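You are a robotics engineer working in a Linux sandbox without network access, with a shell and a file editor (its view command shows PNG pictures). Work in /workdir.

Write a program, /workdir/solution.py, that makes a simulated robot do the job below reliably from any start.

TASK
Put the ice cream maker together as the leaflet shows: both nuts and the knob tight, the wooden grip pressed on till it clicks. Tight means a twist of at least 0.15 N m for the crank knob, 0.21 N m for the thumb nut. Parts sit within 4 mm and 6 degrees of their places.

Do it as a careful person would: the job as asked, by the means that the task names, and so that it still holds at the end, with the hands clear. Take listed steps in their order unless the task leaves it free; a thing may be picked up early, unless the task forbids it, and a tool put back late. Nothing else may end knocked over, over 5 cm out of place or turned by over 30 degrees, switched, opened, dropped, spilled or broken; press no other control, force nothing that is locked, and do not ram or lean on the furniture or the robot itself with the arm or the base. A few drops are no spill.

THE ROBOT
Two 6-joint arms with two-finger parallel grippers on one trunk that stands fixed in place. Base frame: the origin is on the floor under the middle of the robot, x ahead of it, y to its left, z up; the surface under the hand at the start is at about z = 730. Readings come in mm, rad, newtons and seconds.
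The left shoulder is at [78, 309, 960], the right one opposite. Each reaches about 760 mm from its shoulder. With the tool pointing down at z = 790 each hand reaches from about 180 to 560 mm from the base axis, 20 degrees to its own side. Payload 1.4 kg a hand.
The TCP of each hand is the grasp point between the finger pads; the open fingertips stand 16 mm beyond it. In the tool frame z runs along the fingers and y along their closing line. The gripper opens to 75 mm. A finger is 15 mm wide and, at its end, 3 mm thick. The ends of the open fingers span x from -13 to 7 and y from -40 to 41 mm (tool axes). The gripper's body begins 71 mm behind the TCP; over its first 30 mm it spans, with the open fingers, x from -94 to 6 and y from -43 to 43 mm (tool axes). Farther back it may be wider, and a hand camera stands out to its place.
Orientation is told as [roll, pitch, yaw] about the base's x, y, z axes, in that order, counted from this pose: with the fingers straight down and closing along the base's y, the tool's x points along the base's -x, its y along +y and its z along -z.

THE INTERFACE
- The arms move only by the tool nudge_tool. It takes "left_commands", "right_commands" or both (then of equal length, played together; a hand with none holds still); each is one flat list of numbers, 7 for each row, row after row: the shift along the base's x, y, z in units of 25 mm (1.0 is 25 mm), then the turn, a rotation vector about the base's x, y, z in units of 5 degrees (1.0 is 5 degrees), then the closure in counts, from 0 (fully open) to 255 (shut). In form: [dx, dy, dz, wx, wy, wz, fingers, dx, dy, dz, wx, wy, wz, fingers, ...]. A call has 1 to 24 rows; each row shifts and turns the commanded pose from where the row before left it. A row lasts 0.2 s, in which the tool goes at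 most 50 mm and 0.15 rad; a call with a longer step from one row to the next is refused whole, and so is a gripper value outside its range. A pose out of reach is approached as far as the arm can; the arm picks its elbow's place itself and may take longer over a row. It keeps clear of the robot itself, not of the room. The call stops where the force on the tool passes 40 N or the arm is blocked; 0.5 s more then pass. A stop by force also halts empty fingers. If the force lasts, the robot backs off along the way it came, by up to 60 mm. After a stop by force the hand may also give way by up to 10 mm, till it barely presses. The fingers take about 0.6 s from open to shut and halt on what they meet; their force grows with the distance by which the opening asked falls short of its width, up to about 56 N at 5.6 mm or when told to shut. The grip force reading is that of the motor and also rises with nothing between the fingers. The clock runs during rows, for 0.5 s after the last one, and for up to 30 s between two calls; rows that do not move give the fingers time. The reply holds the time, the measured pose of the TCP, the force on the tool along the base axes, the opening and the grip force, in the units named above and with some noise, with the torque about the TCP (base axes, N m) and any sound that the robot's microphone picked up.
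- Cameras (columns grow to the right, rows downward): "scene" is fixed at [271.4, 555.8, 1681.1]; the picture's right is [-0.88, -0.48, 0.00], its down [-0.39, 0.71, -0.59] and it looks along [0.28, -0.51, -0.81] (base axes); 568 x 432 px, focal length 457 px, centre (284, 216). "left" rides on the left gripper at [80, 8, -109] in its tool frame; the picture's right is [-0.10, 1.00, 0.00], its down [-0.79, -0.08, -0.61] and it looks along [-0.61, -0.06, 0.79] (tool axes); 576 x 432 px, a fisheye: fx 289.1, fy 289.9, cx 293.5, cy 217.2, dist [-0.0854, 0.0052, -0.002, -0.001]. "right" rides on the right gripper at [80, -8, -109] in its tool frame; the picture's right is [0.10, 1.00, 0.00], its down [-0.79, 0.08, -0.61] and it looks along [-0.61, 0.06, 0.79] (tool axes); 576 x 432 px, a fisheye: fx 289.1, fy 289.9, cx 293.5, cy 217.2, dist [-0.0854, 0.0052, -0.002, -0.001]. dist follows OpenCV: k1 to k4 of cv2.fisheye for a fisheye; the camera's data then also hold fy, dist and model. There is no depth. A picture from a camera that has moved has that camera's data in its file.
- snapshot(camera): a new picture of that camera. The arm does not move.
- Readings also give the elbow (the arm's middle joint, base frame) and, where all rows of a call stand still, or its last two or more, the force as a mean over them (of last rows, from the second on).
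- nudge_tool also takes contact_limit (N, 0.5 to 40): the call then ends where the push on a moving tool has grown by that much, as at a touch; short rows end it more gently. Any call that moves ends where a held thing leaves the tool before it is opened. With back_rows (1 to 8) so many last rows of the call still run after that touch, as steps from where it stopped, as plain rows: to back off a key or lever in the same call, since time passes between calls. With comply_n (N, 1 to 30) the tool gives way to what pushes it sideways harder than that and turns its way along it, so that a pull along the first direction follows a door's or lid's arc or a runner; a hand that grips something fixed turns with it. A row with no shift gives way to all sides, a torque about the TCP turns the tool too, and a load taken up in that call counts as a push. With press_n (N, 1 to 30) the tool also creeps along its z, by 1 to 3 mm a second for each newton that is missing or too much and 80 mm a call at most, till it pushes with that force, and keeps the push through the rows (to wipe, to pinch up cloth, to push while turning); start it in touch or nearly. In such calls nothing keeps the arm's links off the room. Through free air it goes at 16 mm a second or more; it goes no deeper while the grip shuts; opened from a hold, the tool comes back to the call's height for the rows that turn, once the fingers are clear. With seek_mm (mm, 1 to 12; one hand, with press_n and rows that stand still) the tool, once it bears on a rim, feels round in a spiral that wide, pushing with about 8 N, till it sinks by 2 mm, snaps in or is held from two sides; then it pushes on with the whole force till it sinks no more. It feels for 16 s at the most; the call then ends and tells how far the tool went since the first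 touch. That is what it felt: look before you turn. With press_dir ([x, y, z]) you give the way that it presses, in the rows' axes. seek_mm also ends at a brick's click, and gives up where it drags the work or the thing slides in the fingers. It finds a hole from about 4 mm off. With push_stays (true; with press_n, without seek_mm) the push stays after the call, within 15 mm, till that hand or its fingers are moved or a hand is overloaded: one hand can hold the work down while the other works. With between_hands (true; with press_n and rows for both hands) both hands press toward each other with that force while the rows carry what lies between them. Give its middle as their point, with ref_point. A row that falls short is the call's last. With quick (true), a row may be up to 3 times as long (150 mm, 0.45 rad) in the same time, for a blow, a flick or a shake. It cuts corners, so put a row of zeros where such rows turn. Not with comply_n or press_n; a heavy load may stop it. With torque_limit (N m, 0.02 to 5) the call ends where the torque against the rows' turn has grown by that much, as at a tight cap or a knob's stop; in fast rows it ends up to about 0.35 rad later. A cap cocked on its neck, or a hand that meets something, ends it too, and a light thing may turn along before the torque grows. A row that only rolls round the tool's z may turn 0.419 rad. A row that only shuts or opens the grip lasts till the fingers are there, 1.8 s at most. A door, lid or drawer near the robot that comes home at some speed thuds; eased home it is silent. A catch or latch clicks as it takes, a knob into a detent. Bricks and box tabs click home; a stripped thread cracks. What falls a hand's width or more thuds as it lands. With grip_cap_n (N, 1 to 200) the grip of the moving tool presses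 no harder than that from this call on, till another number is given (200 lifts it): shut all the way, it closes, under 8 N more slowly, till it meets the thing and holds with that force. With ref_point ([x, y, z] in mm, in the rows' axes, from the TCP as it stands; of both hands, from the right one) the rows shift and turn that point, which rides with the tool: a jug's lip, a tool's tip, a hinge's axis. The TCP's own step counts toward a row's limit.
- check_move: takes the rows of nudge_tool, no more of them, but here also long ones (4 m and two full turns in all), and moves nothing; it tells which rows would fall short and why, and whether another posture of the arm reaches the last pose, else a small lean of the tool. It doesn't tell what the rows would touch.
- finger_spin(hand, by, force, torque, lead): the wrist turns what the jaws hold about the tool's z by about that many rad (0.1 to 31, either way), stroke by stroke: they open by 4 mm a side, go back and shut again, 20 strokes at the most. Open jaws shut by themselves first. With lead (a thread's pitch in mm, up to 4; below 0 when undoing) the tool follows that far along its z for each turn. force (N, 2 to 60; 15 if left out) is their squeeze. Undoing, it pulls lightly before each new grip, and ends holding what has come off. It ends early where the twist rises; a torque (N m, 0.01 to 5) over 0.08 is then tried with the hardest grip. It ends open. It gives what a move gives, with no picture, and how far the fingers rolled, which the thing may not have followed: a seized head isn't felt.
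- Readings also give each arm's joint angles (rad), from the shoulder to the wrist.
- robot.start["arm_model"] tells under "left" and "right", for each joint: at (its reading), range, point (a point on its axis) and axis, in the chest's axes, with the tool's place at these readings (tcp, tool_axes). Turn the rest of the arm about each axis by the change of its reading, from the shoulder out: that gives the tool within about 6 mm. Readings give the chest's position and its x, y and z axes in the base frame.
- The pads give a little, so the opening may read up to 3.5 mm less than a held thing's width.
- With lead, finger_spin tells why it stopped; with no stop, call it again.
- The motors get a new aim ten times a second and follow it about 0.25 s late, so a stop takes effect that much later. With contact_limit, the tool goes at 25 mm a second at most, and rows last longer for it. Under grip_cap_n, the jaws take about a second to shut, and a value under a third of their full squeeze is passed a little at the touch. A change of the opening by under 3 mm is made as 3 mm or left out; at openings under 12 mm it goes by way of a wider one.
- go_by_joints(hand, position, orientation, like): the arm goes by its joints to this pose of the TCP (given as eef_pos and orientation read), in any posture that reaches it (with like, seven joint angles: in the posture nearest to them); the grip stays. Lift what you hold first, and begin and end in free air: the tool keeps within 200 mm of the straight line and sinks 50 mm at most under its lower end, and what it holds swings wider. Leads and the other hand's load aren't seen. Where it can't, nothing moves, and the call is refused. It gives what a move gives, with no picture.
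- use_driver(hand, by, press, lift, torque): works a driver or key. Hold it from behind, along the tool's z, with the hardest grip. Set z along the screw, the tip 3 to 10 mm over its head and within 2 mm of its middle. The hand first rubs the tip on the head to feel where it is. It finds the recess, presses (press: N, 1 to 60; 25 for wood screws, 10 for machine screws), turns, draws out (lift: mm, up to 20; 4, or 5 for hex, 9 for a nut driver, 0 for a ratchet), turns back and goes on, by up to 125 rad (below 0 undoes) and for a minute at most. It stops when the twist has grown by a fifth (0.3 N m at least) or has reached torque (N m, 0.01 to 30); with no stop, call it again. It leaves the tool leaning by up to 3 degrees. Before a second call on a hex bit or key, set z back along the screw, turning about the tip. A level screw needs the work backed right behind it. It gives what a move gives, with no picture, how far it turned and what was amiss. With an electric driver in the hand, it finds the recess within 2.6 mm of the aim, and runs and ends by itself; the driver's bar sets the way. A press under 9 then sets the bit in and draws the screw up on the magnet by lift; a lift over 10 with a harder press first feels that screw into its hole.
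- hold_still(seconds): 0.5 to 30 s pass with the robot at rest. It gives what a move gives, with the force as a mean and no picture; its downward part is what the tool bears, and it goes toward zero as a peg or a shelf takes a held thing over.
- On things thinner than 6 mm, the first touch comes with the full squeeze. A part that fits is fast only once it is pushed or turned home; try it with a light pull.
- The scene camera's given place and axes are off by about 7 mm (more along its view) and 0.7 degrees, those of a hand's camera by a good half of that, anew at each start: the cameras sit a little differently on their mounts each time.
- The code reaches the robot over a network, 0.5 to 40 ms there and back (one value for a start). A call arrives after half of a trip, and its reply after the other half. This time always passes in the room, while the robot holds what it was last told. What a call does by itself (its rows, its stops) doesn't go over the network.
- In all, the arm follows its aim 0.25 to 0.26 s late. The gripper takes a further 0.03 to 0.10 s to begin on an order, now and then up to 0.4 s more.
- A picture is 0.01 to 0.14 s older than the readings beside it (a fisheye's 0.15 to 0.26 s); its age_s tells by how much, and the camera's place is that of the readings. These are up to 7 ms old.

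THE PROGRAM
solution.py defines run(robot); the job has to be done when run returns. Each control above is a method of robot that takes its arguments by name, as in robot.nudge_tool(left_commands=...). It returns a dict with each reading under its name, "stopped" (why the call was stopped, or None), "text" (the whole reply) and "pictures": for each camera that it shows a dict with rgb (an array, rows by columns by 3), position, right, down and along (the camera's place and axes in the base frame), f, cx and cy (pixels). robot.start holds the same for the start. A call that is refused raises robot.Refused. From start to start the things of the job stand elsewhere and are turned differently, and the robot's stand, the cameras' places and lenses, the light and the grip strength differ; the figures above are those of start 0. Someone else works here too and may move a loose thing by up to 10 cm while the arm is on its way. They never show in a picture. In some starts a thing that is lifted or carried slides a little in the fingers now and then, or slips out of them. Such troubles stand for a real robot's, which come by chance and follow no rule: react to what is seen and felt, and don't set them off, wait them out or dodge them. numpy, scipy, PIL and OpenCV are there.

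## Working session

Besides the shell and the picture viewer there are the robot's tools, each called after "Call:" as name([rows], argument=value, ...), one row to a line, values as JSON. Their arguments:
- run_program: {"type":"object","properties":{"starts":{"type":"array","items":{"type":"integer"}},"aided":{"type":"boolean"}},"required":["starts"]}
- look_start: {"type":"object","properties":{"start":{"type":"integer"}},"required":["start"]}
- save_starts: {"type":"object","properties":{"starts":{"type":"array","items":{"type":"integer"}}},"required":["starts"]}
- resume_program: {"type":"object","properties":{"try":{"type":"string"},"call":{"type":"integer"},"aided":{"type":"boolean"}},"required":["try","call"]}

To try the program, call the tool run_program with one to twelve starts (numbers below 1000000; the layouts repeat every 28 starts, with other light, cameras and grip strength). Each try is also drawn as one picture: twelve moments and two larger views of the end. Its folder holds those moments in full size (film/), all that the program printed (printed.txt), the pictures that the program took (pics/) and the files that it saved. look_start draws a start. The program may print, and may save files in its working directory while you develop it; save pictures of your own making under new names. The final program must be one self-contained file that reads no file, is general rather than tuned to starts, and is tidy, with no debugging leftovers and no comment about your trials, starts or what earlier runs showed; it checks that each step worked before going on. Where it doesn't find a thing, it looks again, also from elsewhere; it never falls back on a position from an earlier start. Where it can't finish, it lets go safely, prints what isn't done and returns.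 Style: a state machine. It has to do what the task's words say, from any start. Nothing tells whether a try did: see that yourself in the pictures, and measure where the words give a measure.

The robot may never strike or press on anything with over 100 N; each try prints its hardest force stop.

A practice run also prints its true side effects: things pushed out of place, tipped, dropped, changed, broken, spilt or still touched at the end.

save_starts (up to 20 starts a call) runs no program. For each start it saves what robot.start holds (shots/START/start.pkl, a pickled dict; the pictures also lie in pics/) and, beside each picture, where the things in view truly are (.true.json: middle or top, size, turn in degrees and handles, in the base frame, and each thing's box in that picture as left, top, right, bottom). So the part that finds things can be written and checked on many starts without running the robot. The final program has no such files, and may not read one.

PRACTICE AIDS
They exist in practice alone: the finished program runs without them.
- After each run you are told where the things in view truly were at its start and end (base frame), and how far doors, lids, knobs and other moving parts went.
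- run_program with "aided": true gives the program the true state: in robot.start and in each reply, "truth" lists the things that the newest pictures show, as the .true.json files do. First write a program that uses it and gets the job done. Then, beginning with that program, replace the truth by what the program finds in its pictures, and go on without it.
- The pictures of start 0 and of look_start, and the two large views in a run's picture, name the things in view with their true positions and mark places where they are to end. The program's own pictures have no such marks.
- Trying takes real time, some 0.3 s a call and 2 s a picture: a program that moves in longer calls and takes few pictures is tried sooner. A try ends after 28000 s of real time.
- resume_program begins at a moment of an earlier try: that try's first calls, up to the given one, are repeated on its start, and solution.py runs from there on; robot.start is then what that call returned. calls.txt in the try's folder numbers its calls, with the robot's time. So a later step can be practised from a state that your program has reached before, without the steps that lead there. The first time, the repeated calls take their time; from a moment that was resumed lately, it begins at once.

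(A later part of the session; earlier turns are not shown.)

```bash
cd /workdir; cat dev/lib.py dev/x_common.py; ls runs
```

```text
"""dev helpers: loads the final-code modules and adds drawing / parameter fitting"""
import pickle,glob,sys,time,json,os
import numpy as np
for _f in sorted(glob.glob('/workdir/dev/src/*.py')): exec(compile(open(_f).read(),_f,'exec'))
np.set_printoptions(precision=2,suppress=True,linewidth=220)
SIDE={'left':1,'right':-1}
def montage(ims,cols):
    h=max(i.shape[0] for i in ims); w=max(i.shape[1] for i in ims)
    rows=(len(ims)+cols-1)//cols
    M=np.zeros((rows*h,cols*w,3),np.uint8)
    for k,i in enumerate(ims): M[k//cols*h:k//cols*h+i.shape[0],k%cols*w:k%cols*w+i.shape[1]]=i
    return M
def draw(pic,items,scenery=(),size=420,centre=None,half=None,gamma=0.7,fingers=True,label='',step=1,cols=None):
    tr=[]
    for mesh,T in items:
        oth=[(m,t) for m,t in items if m is not mesh or t is not T]
        tr.append(Trace(mesh,T,pic,[*scenery,*oth,*(pic.hand(mesh) if fingers else [])],1500).pixels)
    P=np.vstack(tr) if tr else np.zeros((0,2))
    if centre is None:
        if len(P)==0: centre,half=vec(288,216),288
        else: centre=(P.min(0)+P.max(0))/2; half=half or (P.max(0)-P.min(0)).max()/2*1.15+8
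    s=size/(2*half); A=np.array([[s,0,size/2-s*centre[0]],[0,s,size/2-s*centre[1]]])
    im=cv2.warpAffine((255*(pic.rgb[:,:,::-1]/255)**gamma).astype(np.uint8),A,(size,size),flags=cv2.INTER_CUBIC)
    for k,p in enumerate(tr):
        for u in (p@A[:,:2].T+A[:,2])[::step]: cv2.circle(im,tuple((u*16).round().astype(int)),12,(cols or [(255,0,255),(255,255,0),(0,255,255),(255,80,0)])[k%len(cols or 'abcd')],-1,cv2.LINE_AA,4)
    cv2.putText(im,label,(3,14),0,0.45,(0,255,255),1)
    return im
def show(ims,cols=4,name='a'): cv2.imwrite(f'/workdir/v/{name}.png',montage(ims,cols))
def fitparams(build,P,sig,obs,poses,doubts,reaches=(5,4,3,2.5,2,2,2),scen=None,picdoubt=None):
    """build(P,k)->Mesh for observation k; obs: list of (picture, pose index); poses fitted too"""
    names=list(sig); P=dict(P); P0=dict(P); n=len(names); pri=list(poses); poses=list(poses); m=len(poses)
    for reach in reaches:
        cache={}; Js=[];PL=[];ST=[]
        for k,(pic,g) in enumerate(obs):
            key=round(pic.opening) if build.__code__.co_argcount>1 else 0
            if key not in cache:
                b=(lambda p:build(p,pic)) if build.__code__.co_argcount>1 else build
                M=b(P); cache[key]=M,np.array([(b({**P,a:P[a]+0.01}).vertices-M.vertices)/0.01 for a in names])
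            M,dV=cache[key]; T=poses[g]
            t=Trace(M,T,pic,(scen(k,poses) if scen else pic.hand()),900)
            if len(t.pixels)<4: continue
            X=apply(inverse(T),t.points); a,b=M.vertices[M.edges[:,0]],M.vertices[M.edges[:,1]]
            u=np.clip(((X[:,None]-a)*(b-a)).sum(-1)/((b-a)**2).sum(-1),0,1); e=length(a+u[...,None]*(b-a)-X[:,None]).argmin(1); u=u[np.arange(len(e)),e][:,None]
            D=(dV[:,M.edges[e,0]]*(1-u)+dV[:,M.edges[e,1]]*u)@T[:3,:3].T
            J=np.zeros((len(X),n+6*m)); J[:,:n]=np.einsum('pni,ni->np',D,t.rates[:,:3]); J[:,n+6*g:n+6*g+6]=t.rates
            pl,st=t.peaks(reach); Js.append(J);PL.append(pl);ST.append(st)
        J,pl,st=map(np.vstack,(Js,PL,ST)); import scipy.linalg as sl
        K=sl.block_diag(np.diag([1/sig[a]**2 for a in names]),*[np.linalg.inv(d) for d in doubts])
        gone=np.r_[[P[a]-P0[a] for a in names],np.concatenate([np.concatenate(difference(a,b)) for a,b in zip(poses,pri)])]; x=np.zeros(len(K)); r=np.arange(len(J))
        for w in np.geomspace(reach/2,max(reach/4,0.6),6):
            lk=st*np.exp(-0.5*((pl-(J@x)[:,None])/w)**2); b=lk.argmax(1); W=J.T*lk[r,b]; H=K+W@J; x=np.linalg.solve(H,W@pl[r,b]-K@gone)
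        for i,a in enumerate(names): P[a]+=x[i]
        poses=[moved(T,x[n+6*g:][:3],x[n+6*g:][3:6]) for g,T in enumerate(poses)]
    sd=np.sqrt(np.diag(np.linalg.inv(H)))
    print('support %.2f'%lk.max(1).mean(),' '.join(f'{a}={P[a]:.2f}({sd[i]:.2f})' for i,a in enumerate(names)))
    return P,poses
def old_dataset(run,cache=True):
    f=f'/workdir/runs/{run}/cal.pkl'
    L=[l for l in pickle.load(open(f'/workdir/runs/{run}/log.pkl','rb')) if l['hand']!='scene' and l['tag']!='hand']
    P=[]; truth={}
    for l in L:
        h=l['hand']; s=SIDE[h]; R=l['read']
        q=inverse_kinematics(s,pose(R[h+'_eef_pos'],Rotation.from_euler('xyz',R[h+'_orientation']).as_matrix()@FINGERS_DOWN))
        q=(q+np.delete(R[h+'_joint angles'],2))/2
        qc=inverse_kinematics(s,pose(*l['cmd'][h])) if 'cmd' in l else None
        q=q+sag(s,q,(q-qc) if qc is not None else np.zeros(6)); T=forward(s,q)
        P.append(Picture(l['pic']['rgb'],Lens(l['pic']),s,q,R[h+'_gripper_width'],T,T@nominal_mount(s))); P[-1].tag=l['tag']
        for t in l['truth'] or []: truth.setdefault((t['name'],tuple(np.round(np.array(t['centre'])/30))),t)
    if cache and os.path.exists(f): res,C=pickle.load(open(f,'rb'))
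    else:
        res=calibrate(P); C=[(p.tool,p.camera) for p in P]; pickle.dump((res,C),open(f,'wb'))
    for p,(a,b) in zip(P,C): p.tool,p.camera=a,b
    return P,list(truth.values()),res
def load(run):
    d=sorted(glob.glob(f'/workdir/runs/{run}*'),key=len)[0]; R=pickle.load(open(d+'/rec.pkl','rb'))
    F=sorted((f for f in glob.glob(d+'/pics/*.png') if not os.path.basename(f).startswith('000')),key=lambda f:int(os.path.basename(f).split('_')[0]))
    F=F[len(F)-len(R['pics']):]; P=[]
    for e,f in zip(R['pics'],F):
        rgb=cv2.imread(f)[:,:,::-1].copy(); p=Picture(rgb,Lens({**e['shot'],'rgb':rgb}),e['side'],e['joints'],e['opening'],e['tool'],e['camera']); p.n=e['n']; p.truth=e['truth']; P.append(p)
    return P,R,d
def survey(run,cache=True):
    P,R,d=load(run); P=P[:20]; f=d+'/cal.pkl'; truth={}
    for p in P:
        for t in p.truth or []: truth.setdefault((t['name'],tuple(t['centre'])),t)
    if cache and os.path.exists(f): res,C=pickle.load(open(f,'rb'))
    else:
        res=calibrate(P); C=[(p.tool,p.camera) for p in P]; pickle.dump((res,C),open(f,'wb'))
    for p,(a,b) in zip(P,C): p.tool,p.camera=a,b
    return P,list(truth.values()),res
def tpose(t):
    T=upright((*t['centre'][:2],TABLE),t['yaw']*DEG); return T
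def planeview(pic,T,origin,ux,uy,rx,ry,res,grid=10,gamma=0.7):
    xs=np.arange(rx[0],rx[1],res); ys=np.arange(ry[1],ry[0],-res)
    X=vec(*origin)+xs[None,:,None]*vec(*ux)+ys[:,None,None]*vec(*uy)
    im=cv2.remap((255*(pic.rgb[:,:,::-1]/255)**gamma).astype(np.uint8),pic.project(apply(T,X)).astype(np.float32),None,cv2.INTER_CUBIC)
    for x in range(int(np.ceil(rx[0]/grid)*grid),int(rx[1]),grid):
        u=int((x-rx[0])/res); cv2.putText(im,str(x),(u-8,10),0,0.3,(0,0,255),1)
        for y in range(int(np.ceil(ry[0]/grid)*grid),int(ry[1]),grid): cv2.circle(im,(u,int((ry[1]-y)/res)),1,(255,0,255),-1)
    for y in range(int(np.ceil(ry[0]/grid)*grid),int(ry[1]),grid): cv2.putText(im,str(y),(0,int((ry[1]-y)/res)+3),0,0.3,(0,0,255),1)
    return im
def sideview(pic,T,at,rx,rz,res,grid=10):
    e=apply(inverse(T),pic.eye)-vec(*at); u=unit(np.cross(UP,e)); return planeview(pic,T,at,u,UP,rx,rz,res,grid)
_BUSH=Mesh(lathe((15,0),(15,9),(7,9),(7,0),hollow=True))
def to_truth(P,truth):
    """moves the pictures of a dataset into the truth's frame (yaw and shift from bushing and can)"""
    A=[];B=[]
    for t in truth:
        m={'cream can':Mesh(lathe((50,0),(50,140),(48.5,140),(48.5,2))),'white bushing':_BUSH}.get(t['name'])
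        if m is None: continue
        T=tpose(t); c=vec(*t['centre']); pics=sorted([p for p in P if p.sees(c[None],p.hand())[0]],key=lambda p:length(p.eye-c))[:12]
        r=max((fit(m,moved(T,(dx,dy,-4)),spread(6,4),pics) for dx in (-12,0,12) for dy in (-14,0,14)),key=lambda r:r.support)
        A.append(r.pose[:3,3]); B.append(T[:3,3])
        if m is _BUSH: k=len(A)-1
    a=wrap(bearing(B[1]-B[0])-bearing(A[1]-A[0])); G=pose(B[k]-rot_z(a)@A[k],rot_z(a))
    return G
def in_truth(run):
    P,truth,res=survey(run) if run[:3]>'011' else old_dataset(run); f=glob.glob(f'/workdir/runs/{run}')[0]+'/G.pkl'
    if not os.path.exists(f): pickle.dump(to_truth(P,truth),open(f,'wb'))
    G=pickle.load(open(f,'rb'))
    for p in P: p.tool,p.camera=G@p.tool,G@p.camera
    return P,truth,G
class _Rb:
    Refused=RuntimeError
    def __init__(s,start): s.start=start; s.n=0
def world_at(run,n):
    d=sorted(glob.glob(f'/workdir/runs/{run}*'),key=len)[0]; R=pickle.load(open(d+'/rec.pkl','rb'))
    e=[l[3] for l in R['log'] if l[0]<=n and 'left_eef_pos' in l[3]][-1]
    w=World(Rig(_Rb(e))); g=dict(globals()); src=open('/workdir/dev/wrap.py').read(); g['_pickle']=pickle
    exec(src[src.index('def restore'):src.index('def dev_run')],g); g['restore'](w,f'{d}/state_{n}.pkl'); return w
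SH={s.name:s for s in list(globals().values()) if isinstance(s,Shape)}
def pic_at(run,n):
    P,R,d=load(run); k=[i for i,p in enumerate(P) if p.n>=n][0]; p=P[k]; p.e=R['pics'][k]; return p
def shot(run,n,names=None,over=True,**kw):
    """picture n with the fits made in it (or the believed poses of the named parts)"""
    p=pic_at(run,n); F={f[0]:f[2] for f in p.e['fits']}
    items=[(SH[a].mesh,T) for a,T in F.items() if not names or a in names]+[(SH[a].mesh,T) for a,_,_,T in p.e['parts'] if names and a in names and a not in F]
    if 'at' in kw:
        nm,pt=kw.pop('at'); T=F.get(nm,[T for a,_,_,T in p.e['parts'] if a==nm][0]); kw['centre']=p.project(apply(T,pt))
    return draw(p,items if over else [],label=f'{n}',**kw)
def replay(run,side='left',aim0=None):
    """motor angles, aims (by summing the rows), wrench for each call"""
    d=sorted(glob.glob(f'/workdir/runs/{run}*'),key=len)[0]; R=pickle.load(open(d+'/rec.pkl','rb')); out=[]; s=SIDE[side]; C=None if aim0 is None else forward(s,aim0)
    for n,name,kw,e in R['log']:
        if 'left_eef_pos' not in e: continue
        a=Rig(_Rb(e)).arms[side=='right']
        if name=='nudge_tool' and side+'_commands' in kw and C is not None:
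            for r in np.reshape(kw[side+'_commands'],(-1,7)): C=moved(C,r[:3]*25,r[3:6]*5*DEG)
        if C is None or e['stopped'] or 'press_n' in kw: C=forward(s,a.motors)
        out.append((n,name,a.motors,inverse_kinematics(s,C),np.r_[a.force,a.torque],e))
    return out
TRUE_NAME={'wooden tub':'tub','cream can':'can','dasher':'dasher','can lid':'lid','top frame':'top frame','thumb nut':'thumb nut','white bushing':'bushing','crank':'crank','crank knob':'knob','wooden grip':'wooden grip'}
def truths(s):
    th={}
    for k in (s%28,s%28+28):
        for f in glob.glob(f'/workdir/shots/{k}/pics/000_*.true.json'):
            for t in json.load(open(f))['things']:
                if not any(o['name']==t['name'] and length(vec(*o['centre'])-t['centre'])<15 for o in th.values()): th[len(th)]=t
    return list(th.values())
def topview(w,extra=(),scale=0.5,label=''):
    im=np.full((int(900*scale),int(1500*scale),3),255,np.uint8); px=lambda P:np.int32(np.c_[(850-P[:,1])*scale,(900-P[:,0])*scale])
    cv2.polylines(im,[px(apply(w.table,TABLE_TOP.mesh.vertices[4:8]))],True,(150,150,150))
    for p in w.parts:
        for u in px(p.skin[::3]): cv2.circle(im,tuple(u),0,(200,80,0))
    for u in px(w.clutter): cv2.circle(im,tuple(u),1,(0,160,0))
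    for s in (1,-1):
        for r in (5,340,488): cv2.circle(im,tuple(px(arm_base(s)[None])[0]),int(r*scale),(200,200,200))
    for shape,T in extra:
        for u in px(apply(T,shape.mesh.skin(4))[::3]): cv2.circle(im,tuple(u),0,(0,0,255))
    cv2.putText(im,label,(3,14),0,0.5,(0,0,0),1); return im
def seat_of(world, part):
    h = HANDLING[part.shape]; return levelled(world.part(h.host).pose @ pose(h.seat))
def tool_for(world, arm, part, seat, like):
    """tool pose that puts the held part on the seat, with the yaw nearest to like"""
    h = HANDLING[part.shape]; T = like @ part.local; a = yaw_of(T) - yaw_of(seat)
    a -= wrap(a, h.seat_period) if h.seat_period else 0
    return seat @ pose(rotation=rot_z(a)) @ inverse(part.local)
def fetch(world, part, seat):
    for k in range(3):
        t = plan_fitting(world, part, part.pose, seat); arm = t.arm; h = HANDLING[part.shape]; T0 = part.pose
        note('plan', part.shape.name, arm.name, t.cost, 'lean', 180 - tilt_of(t.drop) / DEG)
        try: take(world, arm, part, t.pick); break
        except Setback as e:
            note('SETBACK', e); part.put(T0, None); arm.ask_width(75); arm.trim = np.zeros(6); arm.settle(raised(t.pick, 90), 5, 1)
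            p = arm.look(); r = Overview([p], [], T0[:2, 3] - 130, T0[:2, 3] + 130).find(part.shape, [], spread(3, 2, 0.3, 4))
            if r is None: r = fit(part.shape.mesh, T0, spread(8, 2, 0.3, 4), [p]); note('no overview')
            part.put(r.pose, None)
    travel(world, arm, arm.within_reach(raised(tool_for(world, arm, part, seat, t.drop), h.travel + 25)))
    return arm, t.drop
def look_seat(world, arm, part, size=1.0):
    p = arm.look(); see_in_hand(world, part, p, 0.5)
    see(world, world.part(TUB), [p], size * size * spread(2.5, 2, 0.4, 0.5)); return p
def state(arm, T, tag=''):
    s, t = difference(arm.pose, T); note(tag, 'off', s.round(1), (t / DEG).round(1), 'F', arm.force.round(0), 'w', arm.opening, arm.rig.readings['stopped'] or '', [l for l in arm.rig.readings['text'].split('\n') if 'ound' in l or 'heard' in l])
def set_in_tub(world, shape, z):
    p = world.part(shape); tub = world.part(TUB); p.put(upright(apply(tub.pose, (0, 0, z)), yaw_of(p.pose)), tub)
def see_shaft(world, p, size=1.0):
    d = world.part(DASHER); see(world, d, [p], size * size * spread(0.3, 0.3, 0.7, 2))
def shaft_seat(world, part):
    h = HANDLING[part.shape]; d = world.part(DASHER); S = seat_of(world, part); top = apply(d.pose, (0, 0, 215)); S[:2, 3] = top[:2]; return S
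def roll_path(T, axis_point, a0, a1, dz=0.0, step=0.13):
    n = int(abs(a1 - a0) / step) + 1; C = pose(axis_point)
    return [raised(C @ pose(rotation=rot_z(a0 + (a1 - a0) * k / n)) @ inverse(C) @ T, dz * k / n) for k in range(1, n + 1)]
def sounds(arm):
    return [l for l in arm.rig.readings['text'].split('\n') if l.split(':')[0] not in arm.rig.readings and 'joints allow' not in l]
def state(arm, T, tag=''):
    s, t = difference(arm.pose, T); note(tag, 'off', s.round(1), (t / DEG).round(1), 'F', arm.force.round(0), 'Tz', arm.torque[2], 'lag6 %.2f' % ((arm.aim - arm.motors)[5] / DEG), 'w', arm.opening, *sounds(arm))
def nut_truth():
    for t in DEV['R'].truth:
        if t['name'] == 'thumb nut' and t['centre'][2] > 800: note('   truth nut', t['centre'], t['yaw'], t.get('tilt'))
STUDDED = Shape('studded', Mesh(*FRAME.mesh.solids, *around(2, lathe((4, 9.4), (4, 18.8), (2.8, 20), sides=16, x=STUD_X))), np.pi, 0, (0, 0, 0))
def tap(arm, T, force=4.0, up=3.0):
    arm.settle(raised(T, up), 0.7, 3)
    aims = arm.aims_along(T); aims[-1] += arm.give((0, 0, -force))
    return arm.send(arm.paced(aims, 0.1))
def spun(T, C, a): return pose(C) @ pose(rotation=rot_z(a)) @ pose(-C) @ T
def roll_range(arm, T, C):
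    ends = []
    for way in (-1, 1):
        a = 0
        while abs(a) < 4 and arm.angles_for(spun(T, C, a + way * 0.05), 5 * DEG) is not None: a += way * 0.05
        ends.append(a)
    return ends
def roll(arm, T, C, a0, a1, force=0, dz=0, speed=1.0, **kw):
    n = int(abs(a1 - a0) / 0.1) + 1
    aims = arm.aims_along(*[raised(spun(T, C, a0 + (a1 - a0) * k / n), dz * k / n) for k in range(1, n + 1)])
    for k, q in enumerate(aims): aims[k] = q + jacobian(arm.side, q, forward(arm.side, q)[:3, 3])[:3].T @ vec(0, 0, -force) / STIFFNESS
    return arm.send(arm.paced(aims, speed), **kw)
def rolled(arm, T): return wrap(yaw_of(arm.pose) - yaw_of(T))
def tau6(arm):
    R = arm.rig.readings; F = np.array(R.get(arm.name + '_mean force', arm.force)); m = arm.motors
    return (jacobian(arm.side, m, forward(arm.side, m)[:3, 3]).T @ np.r_[F, 1000 * arm.torque])[5] / 1000
002_start1
004_start4
005_start4
006_start4
007_start1
007_start10
007_start25
007_start5
008_start2
009_start2
009_start5
010_start2
010_start5
012_start0
012_start14
012_start4
012_start9
013_start1
014_start1
015_start1
016_start1
017_start1
018_start1
019_start1
020_start1
021_start1
022_start1
023_start1
024_start1
025_start1
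026_start1
027_start1
028_start1
029_start0
029_start12
029_start13
029_start14
029_start15
029_start16
029_start2
029_start3
029_start5
029_start7
029_start8
029_start9
```

View /workdir/start0/pics/000_scene.png

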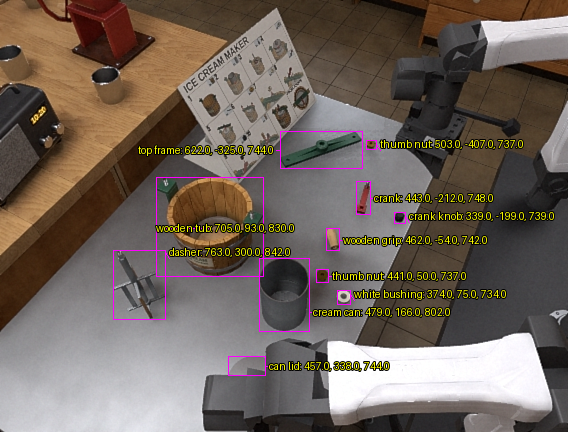

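```bash
cd /workdir; python3 dev/p1.py 0 2 3 5 7 8 9 12 13 14 15 16
```

```text
0 1s FAIL no hold is found on the tub
2 3s FAIL no way is found to move the top frame
3 4s l[373. 367.] clear:lidl20 DRAGl30/306 can:l20 sher:l45 lid:l40 move:r30 rame:l20 move:r30  nut:l0  nut:l0 hing:l10 rank:l10 knob:l0 move:r0 grip:r87
5 4s l[393. 229.] clear:canl20 DRAGl4/123 can:l20 sher:l30 lid:l40 move:r20 rame:l20 move:r0  nut:l0 move:r0  nut:l0 hing:l10 rank:l20 knob:l0 grip:r77
7 6s l[377. 209.] clear:canl20 clear:hingr10 DRAGl30/255 can:l20 sher:l30 lid:l40 move:r20 rame:l20  nut:l0 move:r0  nut:l0 hing:l10 move:r10 rank:l10 move:r0 knob:l0 grip:r87
8 4s l[340. 125.] clear:canl20 DRAGl4/229 can:l20 sher:l30 lid:l40 rame:r30 move:l20  nut:l0 move:l30  nut:l0 hing:l10 move:r10 rank:r30 knob:l0 grip:r77
9 5s l[380. 300.] clear:hingl10 clear:rankl10 DRAGl30/201 can:l20 sher:l30 lid:l40 rame:l20 move:r0  nut:l0 move:r0  nut:l0 hing:l10 rank:l10 knob:l0 grip:r77
12 2s FAIL no way is found to move the top frame
13 4s l[371. 162.] clear:canl20 clear: nutl0 DRAGl15/160 can:l20 sher:l30 lid:l40 rame:l30  nut:l0 move:l40  nut:l0 hing:l20 rank:r40 move:r30 knob:l0 grip:r77
14 7s r[305. -64.] clear: nutr0 clear: nutr0 clear:hingr10 clear:knobr0 clear:gripr40 DRAGr4/148 can:r60 sher:l75 lid:l40 rame:r20  nut:r0  nut:r0 hing:r10 rank:l40 knob:r0 move:r40 grip:r87
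15 4s FAIL no way is found to move the wooden grip
16 5s l[313.  88.] clear:canl20 clear:hingl10 DRAGl30/301 can:l20 sher:l30 lid:l40 rame:r20 move:l30  nut:l0  nut:l0 hing:l10 move:r10 rank:r20 knob:l0 grip:r87
```

View /workdir/v/a.png

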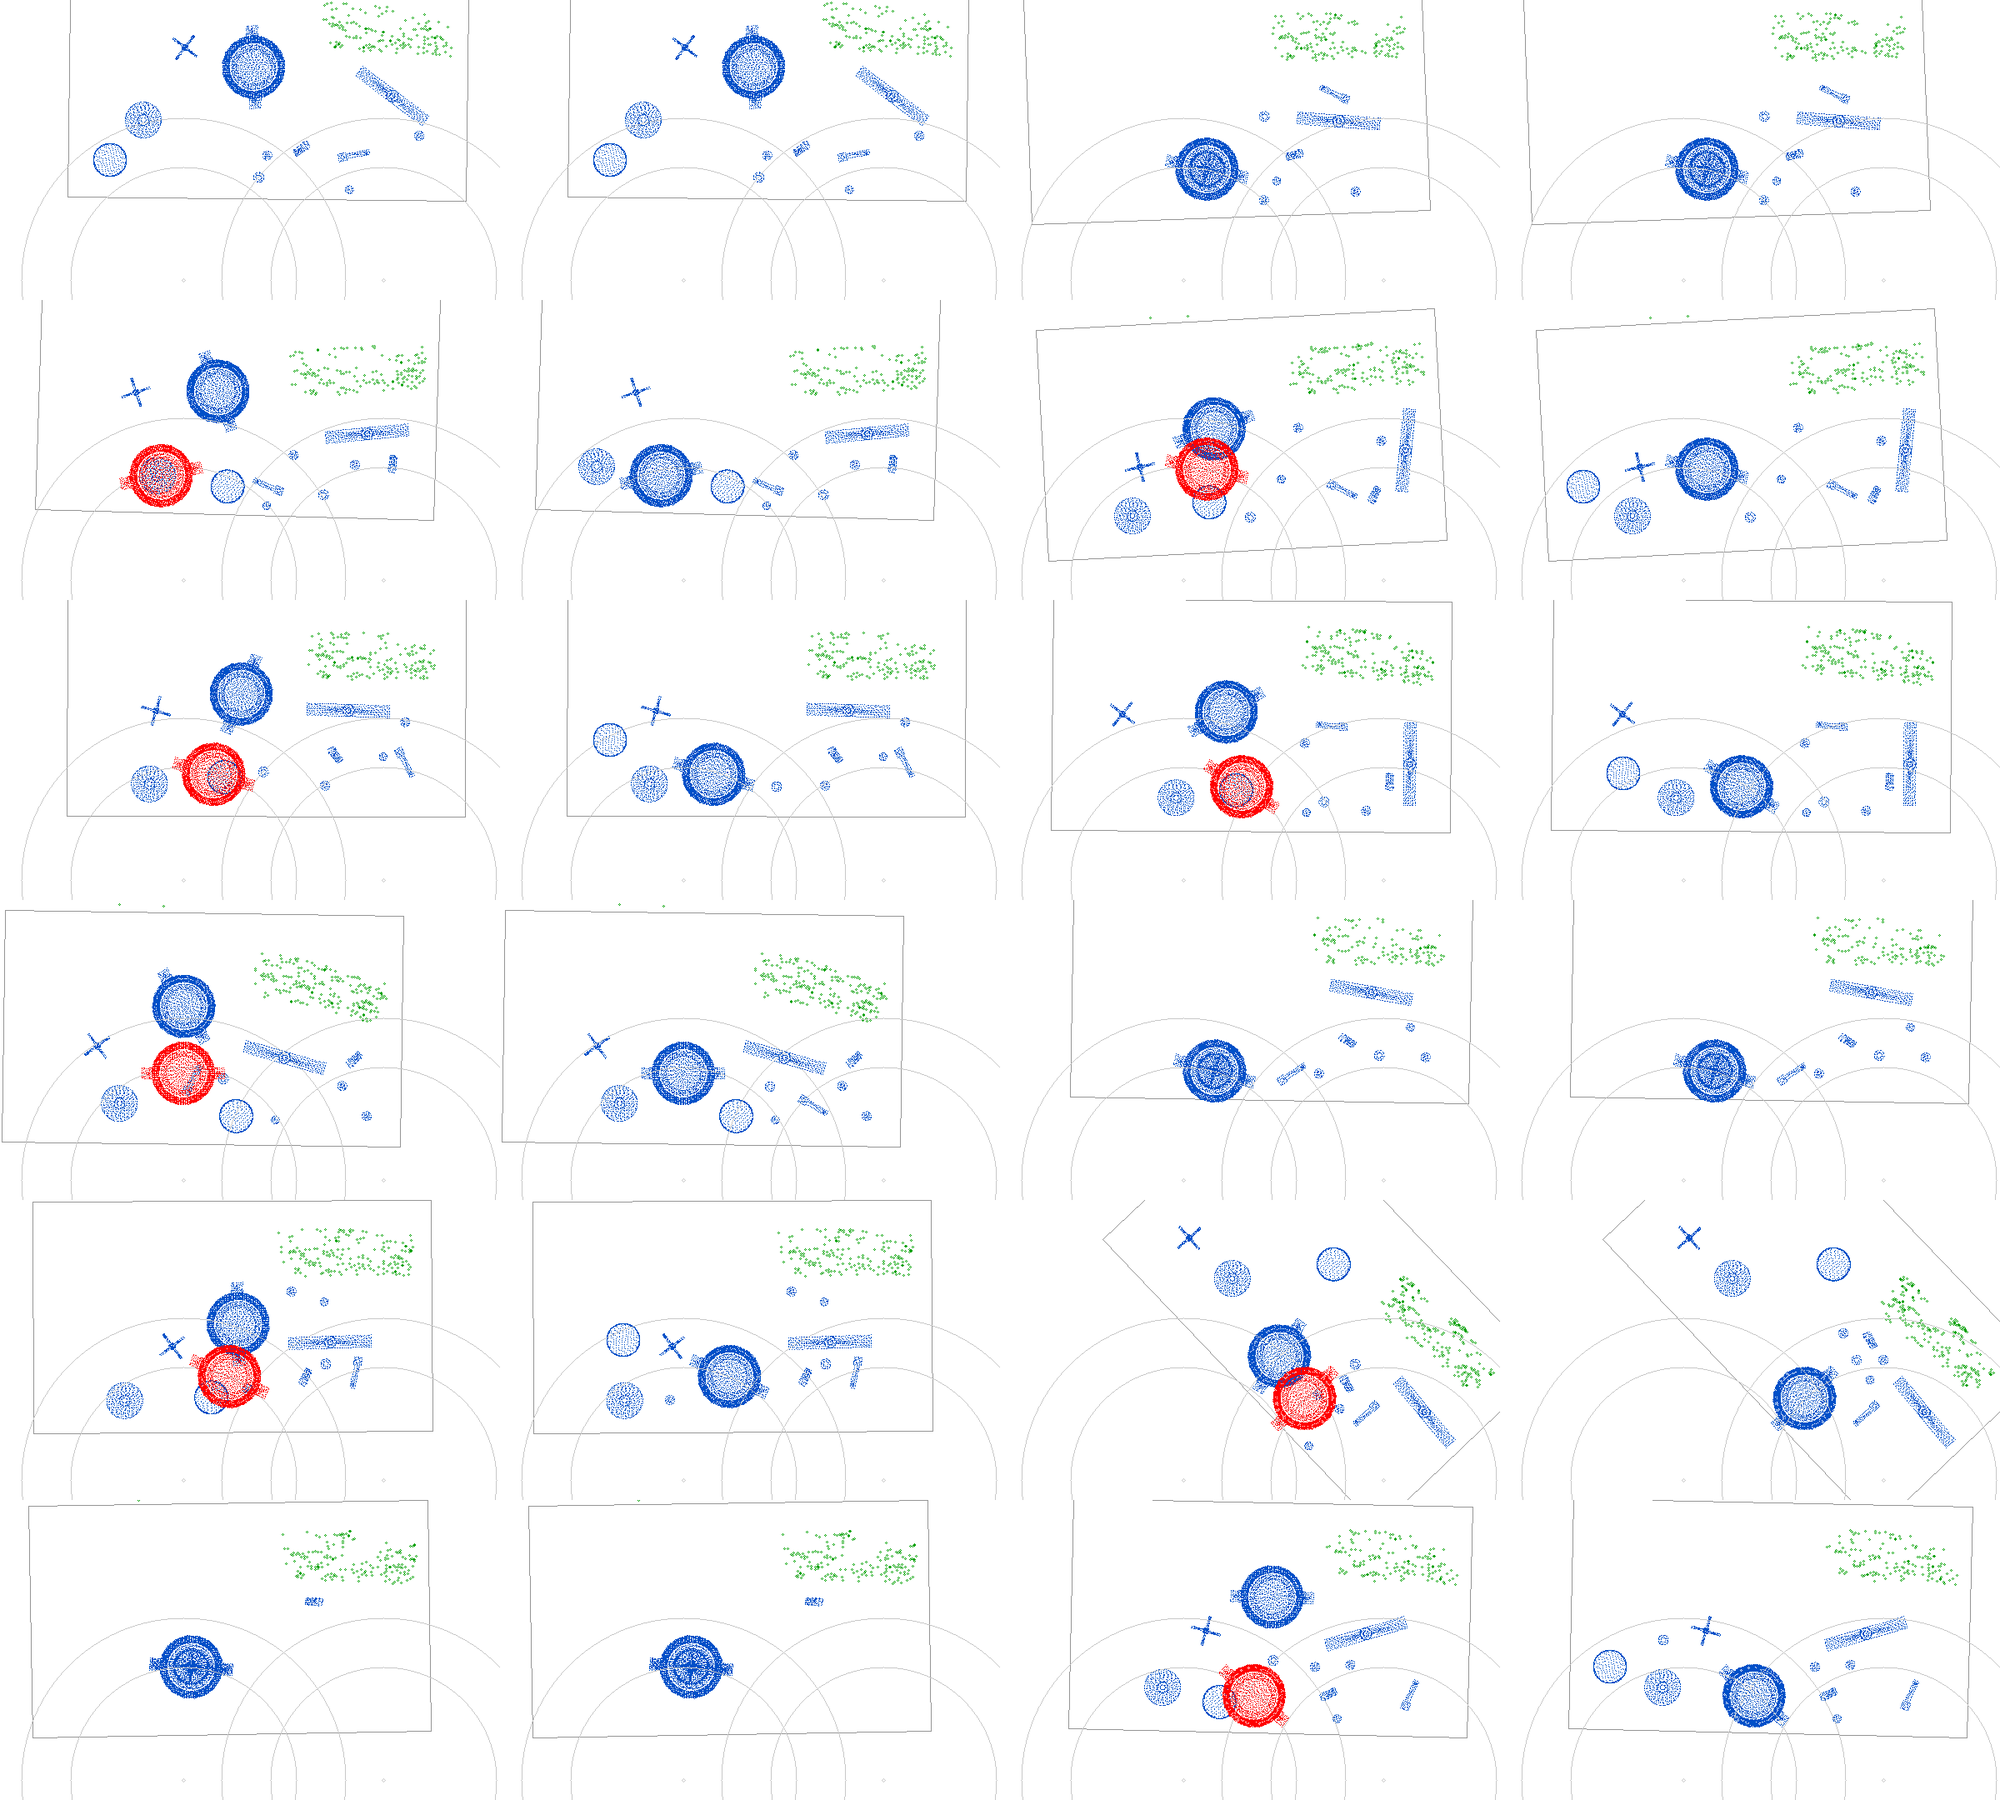

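Call:
run_program(starts=[1,4,6,10,11,17,18,19], aided=true)

```text
start 1: the program ran to its end; ended at 92 s after 65 calls; force stops 0; side effects: none; picture: runs/030_start1/film.png
truly, at the start (base frame, mm): wooden tub middle [386.0, 239.0, 830.0], turned -88.0 degrees; cream can middle [428.0, 446.0, 802.0], turned 165.0 degrees; dasher middle [706.0, 438.0, 842.0], turned -7.0 degrees; can lid middle [394.0, 655.0, 744.0], turned -6.0 degrees; top frame middle [541.0, -122.0, 744.0], turned 87.0 degrees; white bushing middle [368.0, -225.0, 734.0], turned -146.0 degrees; crank middle [403.0, -30.0, 748.0], turned 123.0 degrees; thumb nut middle [631.0, 299.0, 737.0], turned 93.0 degrees; thumb nut middle [330.0, -37.0, 737.0], turned -127.0 degrees; crank knob middle [331.0, -170.0, 739.0], turned -72.0 degrees; wooden grip middle [474.0, -43.0, 742.0], turned -89.0 degrees
truly, at the end (base frame, mm): wooden tub middle [386.0, 239.0, 830.0], turned -88.0 degrees; cream can middle [428.0, 446.0, 802.0], turned 165.0 degrees; dasher middle [706.0, 438.0, 842.0], turned -7.0 degrees; can lid middle [394.0, 655.0, 744.0], turned -6.0 degrees; top frame middle [541.0, -122.0, 744.0], turned 87.0 degrees; white bushing middle [368.0, -225.0, 734.0], turned -146.0 degrees; crank middle [403.0, -30.0, 748.0], turned 123.0 degrees; thumb nut middle [631.0, 299.0, 737.0], turned 93.0 degrees; thumb nut middle [330.0, -37.0, 737.0], turned -127.0 degrees; crank knob middle [331.0, -170.0, 739.0], turned -72.0 degrees; wooden grip middle [474.0, -43.0, 742.0], turned -89.0 degrees
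calls 65 pics 20 wall 142 cpu 19 sim 92

start 4: the program ran to its end; ended at 91 s after 65 calls; force stops 0; side effects: none; picture: runs/030_start4/film.png
truly, at the start (base frame, mm): wooden tub middle [547.0, 87.0, 830.0], turned 9.0 degrees; cream can middle [245.0, 162.0, 802.0], turned -22.0 degrees; dasher middle [489.0, 288.0, 842.0], turned 128.0 degrees; can lid middle [317.0, 10.0, 744.0], turned 112.0 degrees; top frame middle [378.0, -248.0, 744.0], turned -83.0 degrees; white bushing middle [529.0, -261.0, 734.0], turned -84.0 degrees; crank middle [297.0, -139.0, 748.0], turned -80.0 degrees; thumb nut middle [262.0, -275.0, 737.0], turned 138.0 degrees; thumb nut middle [331.0, -416.0, 737.0], turned 91.0 degrees; crank knob middle [209.0, -265.0, 739.0], turned -35.0 degrees; wooden grip middle [413.0, -524.0, 742.0], turned -32.0 degrees; leaflet middle [720.0, -297.0, 863.0], turned -96.0 degrees
truly, at the end (base frame, mm): wooden tub middle [547.0, 87.0, 830.0], turned 9.0 degrees; cream can middle [245.0, 162.0, 802.0], turned -22.0 degrees; dasher middle [489.0, 288.0, 842.0], turned 128.0 degrees; can lid middle [317.0, 10.0, 744.0], turned 112.0 degrees; top frame middle [378.0, -248.0, 744.0], turned -83.0 degrees; white bushing middle [529.0, -261.0, 734.0], turned -84.0 degrees; crank middle [297.0, -139.0, 748.0], turned -80.0 degrees; thumb nut middle [262.0, -275.0, 737.0], turned 138.0 degrees; thumb nut middle [331.0, -416.0, 737.0], turned 91.0 degrees; crank knob middle [209.0, -265.0, 739.0], turned -35.0 degrees; wooden grip middle [413.0, -524.0, 742.0], turned -32.0 degrees
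calls 65 pics 20 wall 142 cpu 19 sim 91

start 6: the program ran to its end; ended at 91 s after 65 calls; force stops 0; side effects: none; picture: runs/030_start6/film.png
truly, at the start (base frame, mm): wooden tub middle [531.0, 171.0, 830.0], turned 89.0 degrees; cream can middle [347.0, 187.0, 802.0], turned -61.0 degrees; dasher middle [419.0, 382.0, 842.0], turned 6.0 degrees; can lid middle [349.0, 594.0, 744.0], turned 87.0 degrees; top frame middle [465.0, -81.0, 744.0], turned 163.0 degrees; white bushing middle [422.0, -246.0, 734.0], turned -169.0 degrees; crank middle [318.0, -209.0, 748.0], turned -85.0 degrees; thumb nut middle [433.0, -338.0, 737.0], turned 165.0 degrees; thumb nut middle [264.0, -28.0, 737.0], turned 123.0 degrees; crank knob middle [323.0, 78.0, 739.0], turned -39.0 degrees; wooden grip middle [491.0, -250.0, 742.0], turned 45.0 degrees
truly, at the end (base frame, mm): wooden tub middle [531.0, 171.0, 830.0], turned 89.0 degrees; cream can middle [347.0, 187.0, 802.0], turned -61.0 degrees; dasher middle [419.0, 382.0, 842.0], turned 6.0 degrees; can lid middle [349.0, 594.0, 744.0], turned 87.0 degrees; top frame middle [465.0, -81.0, 744.0], turned 163.0 degrees; white bushing middle [422.0, -246.0, 734.0], turned -169.0 degrees; crank middle [318.0, -209.0, 748.0], turned -85.0 degrees; thumb nut middle [433.0, -338.0, 737.0], turned 165.0 degrees; thumb nut middle [264.0, -28.0, 737.0], turned 123.0 degrees; crank knob middle [323.0, 78.0, 739.0], turned -39.0 degrees; wooden grip middle [491.0, -250.0, 742.0], turned 45.0 degrees
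calls 65 pics 20 wall 145 cpu 20 sim 92

start 10: the program ran to its end; ended at 92 s after 65 calls; force stops 0; side effects: none; picture: runs/030_start10/film.png
truly, at the start (base frame, mm): wooden tub middle [547.0, 207.0, 830.0], turned -83.0 degrees; cream can middle [353.0, 247.0, 802.0], turned -122.0 degrees; dasher middle [494.0, 451.0, 842.0], turned -103.0 degrees; can lid middle [300.0, 462.0, 744.0], turned -176.0 degrees; top frame middle [417.0, -206.0, 744.0], turned -79.0 degrees; white bushing middle [281.0, 10.0, 734.0], turned -147.0 degrees; crank middle [359.0, 11.0, 748.0], turned -62.0 degrees; thumb nut middle [560.0, -7.0, 737.0], turned 140.0 degrees; thumb nut middle [505.0, -180.0, 737.0], turned 24.0 degrees; crank knob middle [275.0, -307.0, 739.0], turned 31.0 degrees; wooden grip middle [288.0, -119.0, 742.0], turned -24.0 degrees
truly, at the end (base frame, mm): wooden tub middle [547.0, 207.0, 830.0], turned -83.0 degrees; cream can middle [353.0, 247.0, 802.0], turned -122.0 degrees; dasher middle [494.0, 451.0, 842.0], turned -103.0 degrees; can lid middle [300.0, 462.0, 744.0], turned -176.0 degrees; top frame middle [417.0, -206.0, 744.0], turned -79.0 degrees; white bushing middle [281.0, 10.0, 734.0], turned -147.0 degrees; crank middle [359.0, 11.0, 748.0], turned -62.0 degrees; thumb nut middle [560.0, -7.0, 737.0], turned 140.0 degrees; thumb nut middle [505.0, -180.0, 737.0], turned 24.0 degrees; crank knob middle [275.0, -307.0, 739.0], turned 31.0 degrees; wooden grip middle [288.0, -119.0, 742.0], turned -24.0 degrees
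calls 65 pics 20 wall 144 cpu 19 sim 92

start 11: the program ran to its end; ended at 92 s after 65 calls; force stops 0; side effects: none; picture: runs/030_start11/film.png
truly, at the start (base frame, mm): wooden tub middle [623.0, 147.0, 830.0], turned 169.0 degrees; cream can middle [341.0, 147.0, 802.0], turned 83.0 degrees; dasher middle [550.0, 426.0, 842.0], turned 19.0 degrees; can lid middle [400.0, 508.0, 744.0], turned 50.0 degrees; top frame middle [377.0, -366.0, 744.0], turned 6.0 degrees; white bushing middle [421.0, -269.0, 734.0], turned 126.0 degrees; crank middle [476.0, -145.0, 748.0], turned -57.0 degrees; thumb nut middle [558.0, -156.0, 737.0], turned 14.0 degrees; thumb nut middle [342.0, 10.0, 737.0], turned -117.0 degrees; crank knob middle [402.0, -202.0, 739.0], turned -162.0 degrees; wooden grip middle [285.0, -90.0, 742.0], turned -37.0 degrees
truly, at the end (base frame, mm): wooden tub middle [623.0, 147.0, 830.0], turned 169.0 degrees; cream can middle [341.0, 147.0, 802.0], turned 83.0 degrees; dasher middle [550.0, 426.0, 842.0], turned 19.0 degrees; can lid middle [400.0, 508.0, 744.0], turned 50.0 degrees; top frame middle [377.0, -366.0, 744.0], turned 6.0 degrees; white bushing middle [421.0, -269.0, 734.0], turned 126.0 degrees; crank middle [476.0, -145.0, 748.0], turned -57.0 degrees; thumb nut middle [558.0, -156.0, 737.0], turned 14.0 degrees; thumb nut middle [342.0, 10.0, 737.0], turned -117.0 degrees; crank knob middle [402.0, -202.0, 739.0], turned -162.0 degrees; wooden grip middle [285.0, -90.0, 742.0], turned -37.0 degrees
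calls 65 pics 20 wall 139 cpu 20 sim 92

start 17: the program ran to its end; ended at 90 s after 65 calls; force stops 0; side effects: none; picture: runs/030_start17/film.png
truly, at the start (base frame, mm): wooden tub middle [629.0, 136.0, 830.0], turned 180.0 degrees; cream can middle [424.0, 167.0, 802.0], turned 4.0 degrees; dasher middle [429.0, 294.0, 842.0], turned -165.0 degrees; can lid middle [286.0, 252.0, 744.0], turned -99.0 degrees; top frame middle [287.0, -56.0, 744.0], turned 96.0 degrees; white bushing middle [369.0, -261.0, 734.0], turned 45.0 degrees; crank middle [611.0, -102.0, 748.0], turned -86.0 degrees; thumb nut middle [401.0, 73.0, 737.0], turned 111.0 degrees; thumb nut middle [472.0, -166.0, 737.0], turned 157.0 degrees; crank knob middle [368.0, 10.0, 739.0], turned -153.0 degrees; wooden grip middle [539.0, -119.0, 742.0], turned 151.0 degrees
truly, at the end (base frame, mm): wooden tub middle [629.0, 136.0, 830.0], turned 180.0 degrees; cream can middle [424.0, 167.0, 802.0], turned 4.0 degrees; dasher middle [429.0, 294.0, 842.0], turned -165.0 degrees; can lid middle [286.0, 252.0, 744.0], turned -99.0 degrees; top frame middle [287.0, -56.0, 744.0], turned 96.0 degrees; white bushing middle [369.0, -261.0, 734.0], turned 45.0 degrees; crank middle [611.0, -102.0, 748.0], turned -86.0 degrees; thumb nut middle [401.0, 73.0, 737.0], turned 111.0 degrees; thumb nut middle [472.0, -166.0, 737.0], turned 157.0 degrees; crank knob middle [368.0, 10.0, 739.0], turned -153.0 degrees; wooden grip middle [539.0, -119.0, 742.0], turned 151.0 degrees
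calls 65 pics 20 wall 139 cpu 18 sim 90

start 18: the program ran to its end; ended at 91 s after 65 calls; force stops 0; side effects: none; picture: runs/030_start18/film.png
truly, at the start (base frame, mm): wooden tub middle [603.0, 149.0, 830.0], turned 109.0 degrees; cream can middle [409.0, 374.0, 802.0], turned -90.0 degrees; dasher middle [604.0, 439.0, 842.0], turned 156.0 degrees; can lid middle [258.0, 479.0, 744.0], turned 59.0 degrees; top frame middle [429.0, -137.0, 744.0], turned -95.0 degrees; white bushing middle [266.0, -16.0, 734.0], turned 51.0 degrees; crank middle [343.0, 217.0, 748.0], turned -47.0 degrees; thumb nut middle [376.0, 120.0, 737.0], turned 68.0 degrees; thumb nut middle [365.0, -179.0, 737.0], turned 63.0 degrees; crank knob middle [557.0, -207.0, 739.0], turned -180.0 degrees; wooden grip middle [365.0, -313.0, 742.0], turned 147.0 degrees
truly, at the end (base frame, mm): wooden tub middle [603.0, 149.0, 830.0], turned 109.0 degrees; cream can middle [409.0, 374.0, 802.0], turned -90.0 degrees; dasher middle [604.0, 439.0, 842.0], turned 156.0 degrees; can lid middle [258.0, 479.0, 744.0], turned 59.0 degrees; top frame middle [429.0, -137.0, 744.0], turned -95.0 degrees; white bushing middle [266.0, -16.0, 734.0], turned 51.0 degrees; crank middle [343.0, 217.0, 748.0], turned -47.0 degrees; thumb nut middle [376.0, 120.0, 737.0], turned 68.0 degrees; thumb nut middle [365.0, -179.0, 737.0], turned 63.0 degrees; crank knob middle [557.0, -207.0, 739.0], turned -180.0 degrees; wooden grip middle [365.0, -313.0, 742.0], turned 147.0 degrees
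calls 65 pics 20 wall 144 cpu 19 sim 91

start 19: the program ran to its end; ended at 93 s after 65 calls; force stops 0; side effects: none; picture: runs/030_start19/film.png
truly, at the start (base frame, mm): wooden tub middle [534.0, 202.0, 830.0], turned -96.0 degrees; cream can middle [392.0, 444.0, 802.0], turned -28.0 degrees; dasher middle [585.0, 438.0, 842.0], turned 155.0 degrees; can lid middle [341.0, 218.0, 744.0], turned 165.0 degrees; top frame middle [588.0, -79.0, 744.0], turned 68.0 degrees; white bushing middle [522.0, -266.0, 734.0], turned -58.0 degrees; crank middle [397.0, 24.0, 748.0], turned 173.0 degrees; thumb nut middle [231.0, 196.0, 737.0], turned 46.0 degrees; thumb nut middle [361.0, 96.0, 737.0], turned 66.0 degrees; crank knob middle [291.0, 10.0, 739.0], turned 161.0 degrees; wooden grip middle [350.0, -251.0, 742.0], turned -178.0 degrees
truly, at the end (base frame, mm): wooden tub middle [534.0, 202.0, 830.0], turned -96.0 degrees; cream can middle [392.0, 444.0, 802.0], turned -28.0 degrees; dasher middle [585.0, 438.0, 842.0], turned 155.0 degrees; can lid middle [341.0, 218.0, 744.0], turned 165.0 degrees; top frame middle [588.0, -79.0, 744.0], turned 68.0 degrees; white bushing middle [522.0, -266.0, 734.0], turned -58.0 degrees; crank middle [397.0, 24.0, 748.0], turned 173.0 degrees; thumb nut middle [231.0, 196.0, 737.0], turned 46.0 degrees; thumb nut middle [361.0, 96.0, 737.0], turned 66.0 degrees; crank knob middle [291.0, 10.0, 739.0], turned 161.0 degrees; wooden grip middle [350.0, -251.0, 742.0], turned -178.0 degrees
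calls 65 pics 20 wall 150 cpu 19 sim 93
```

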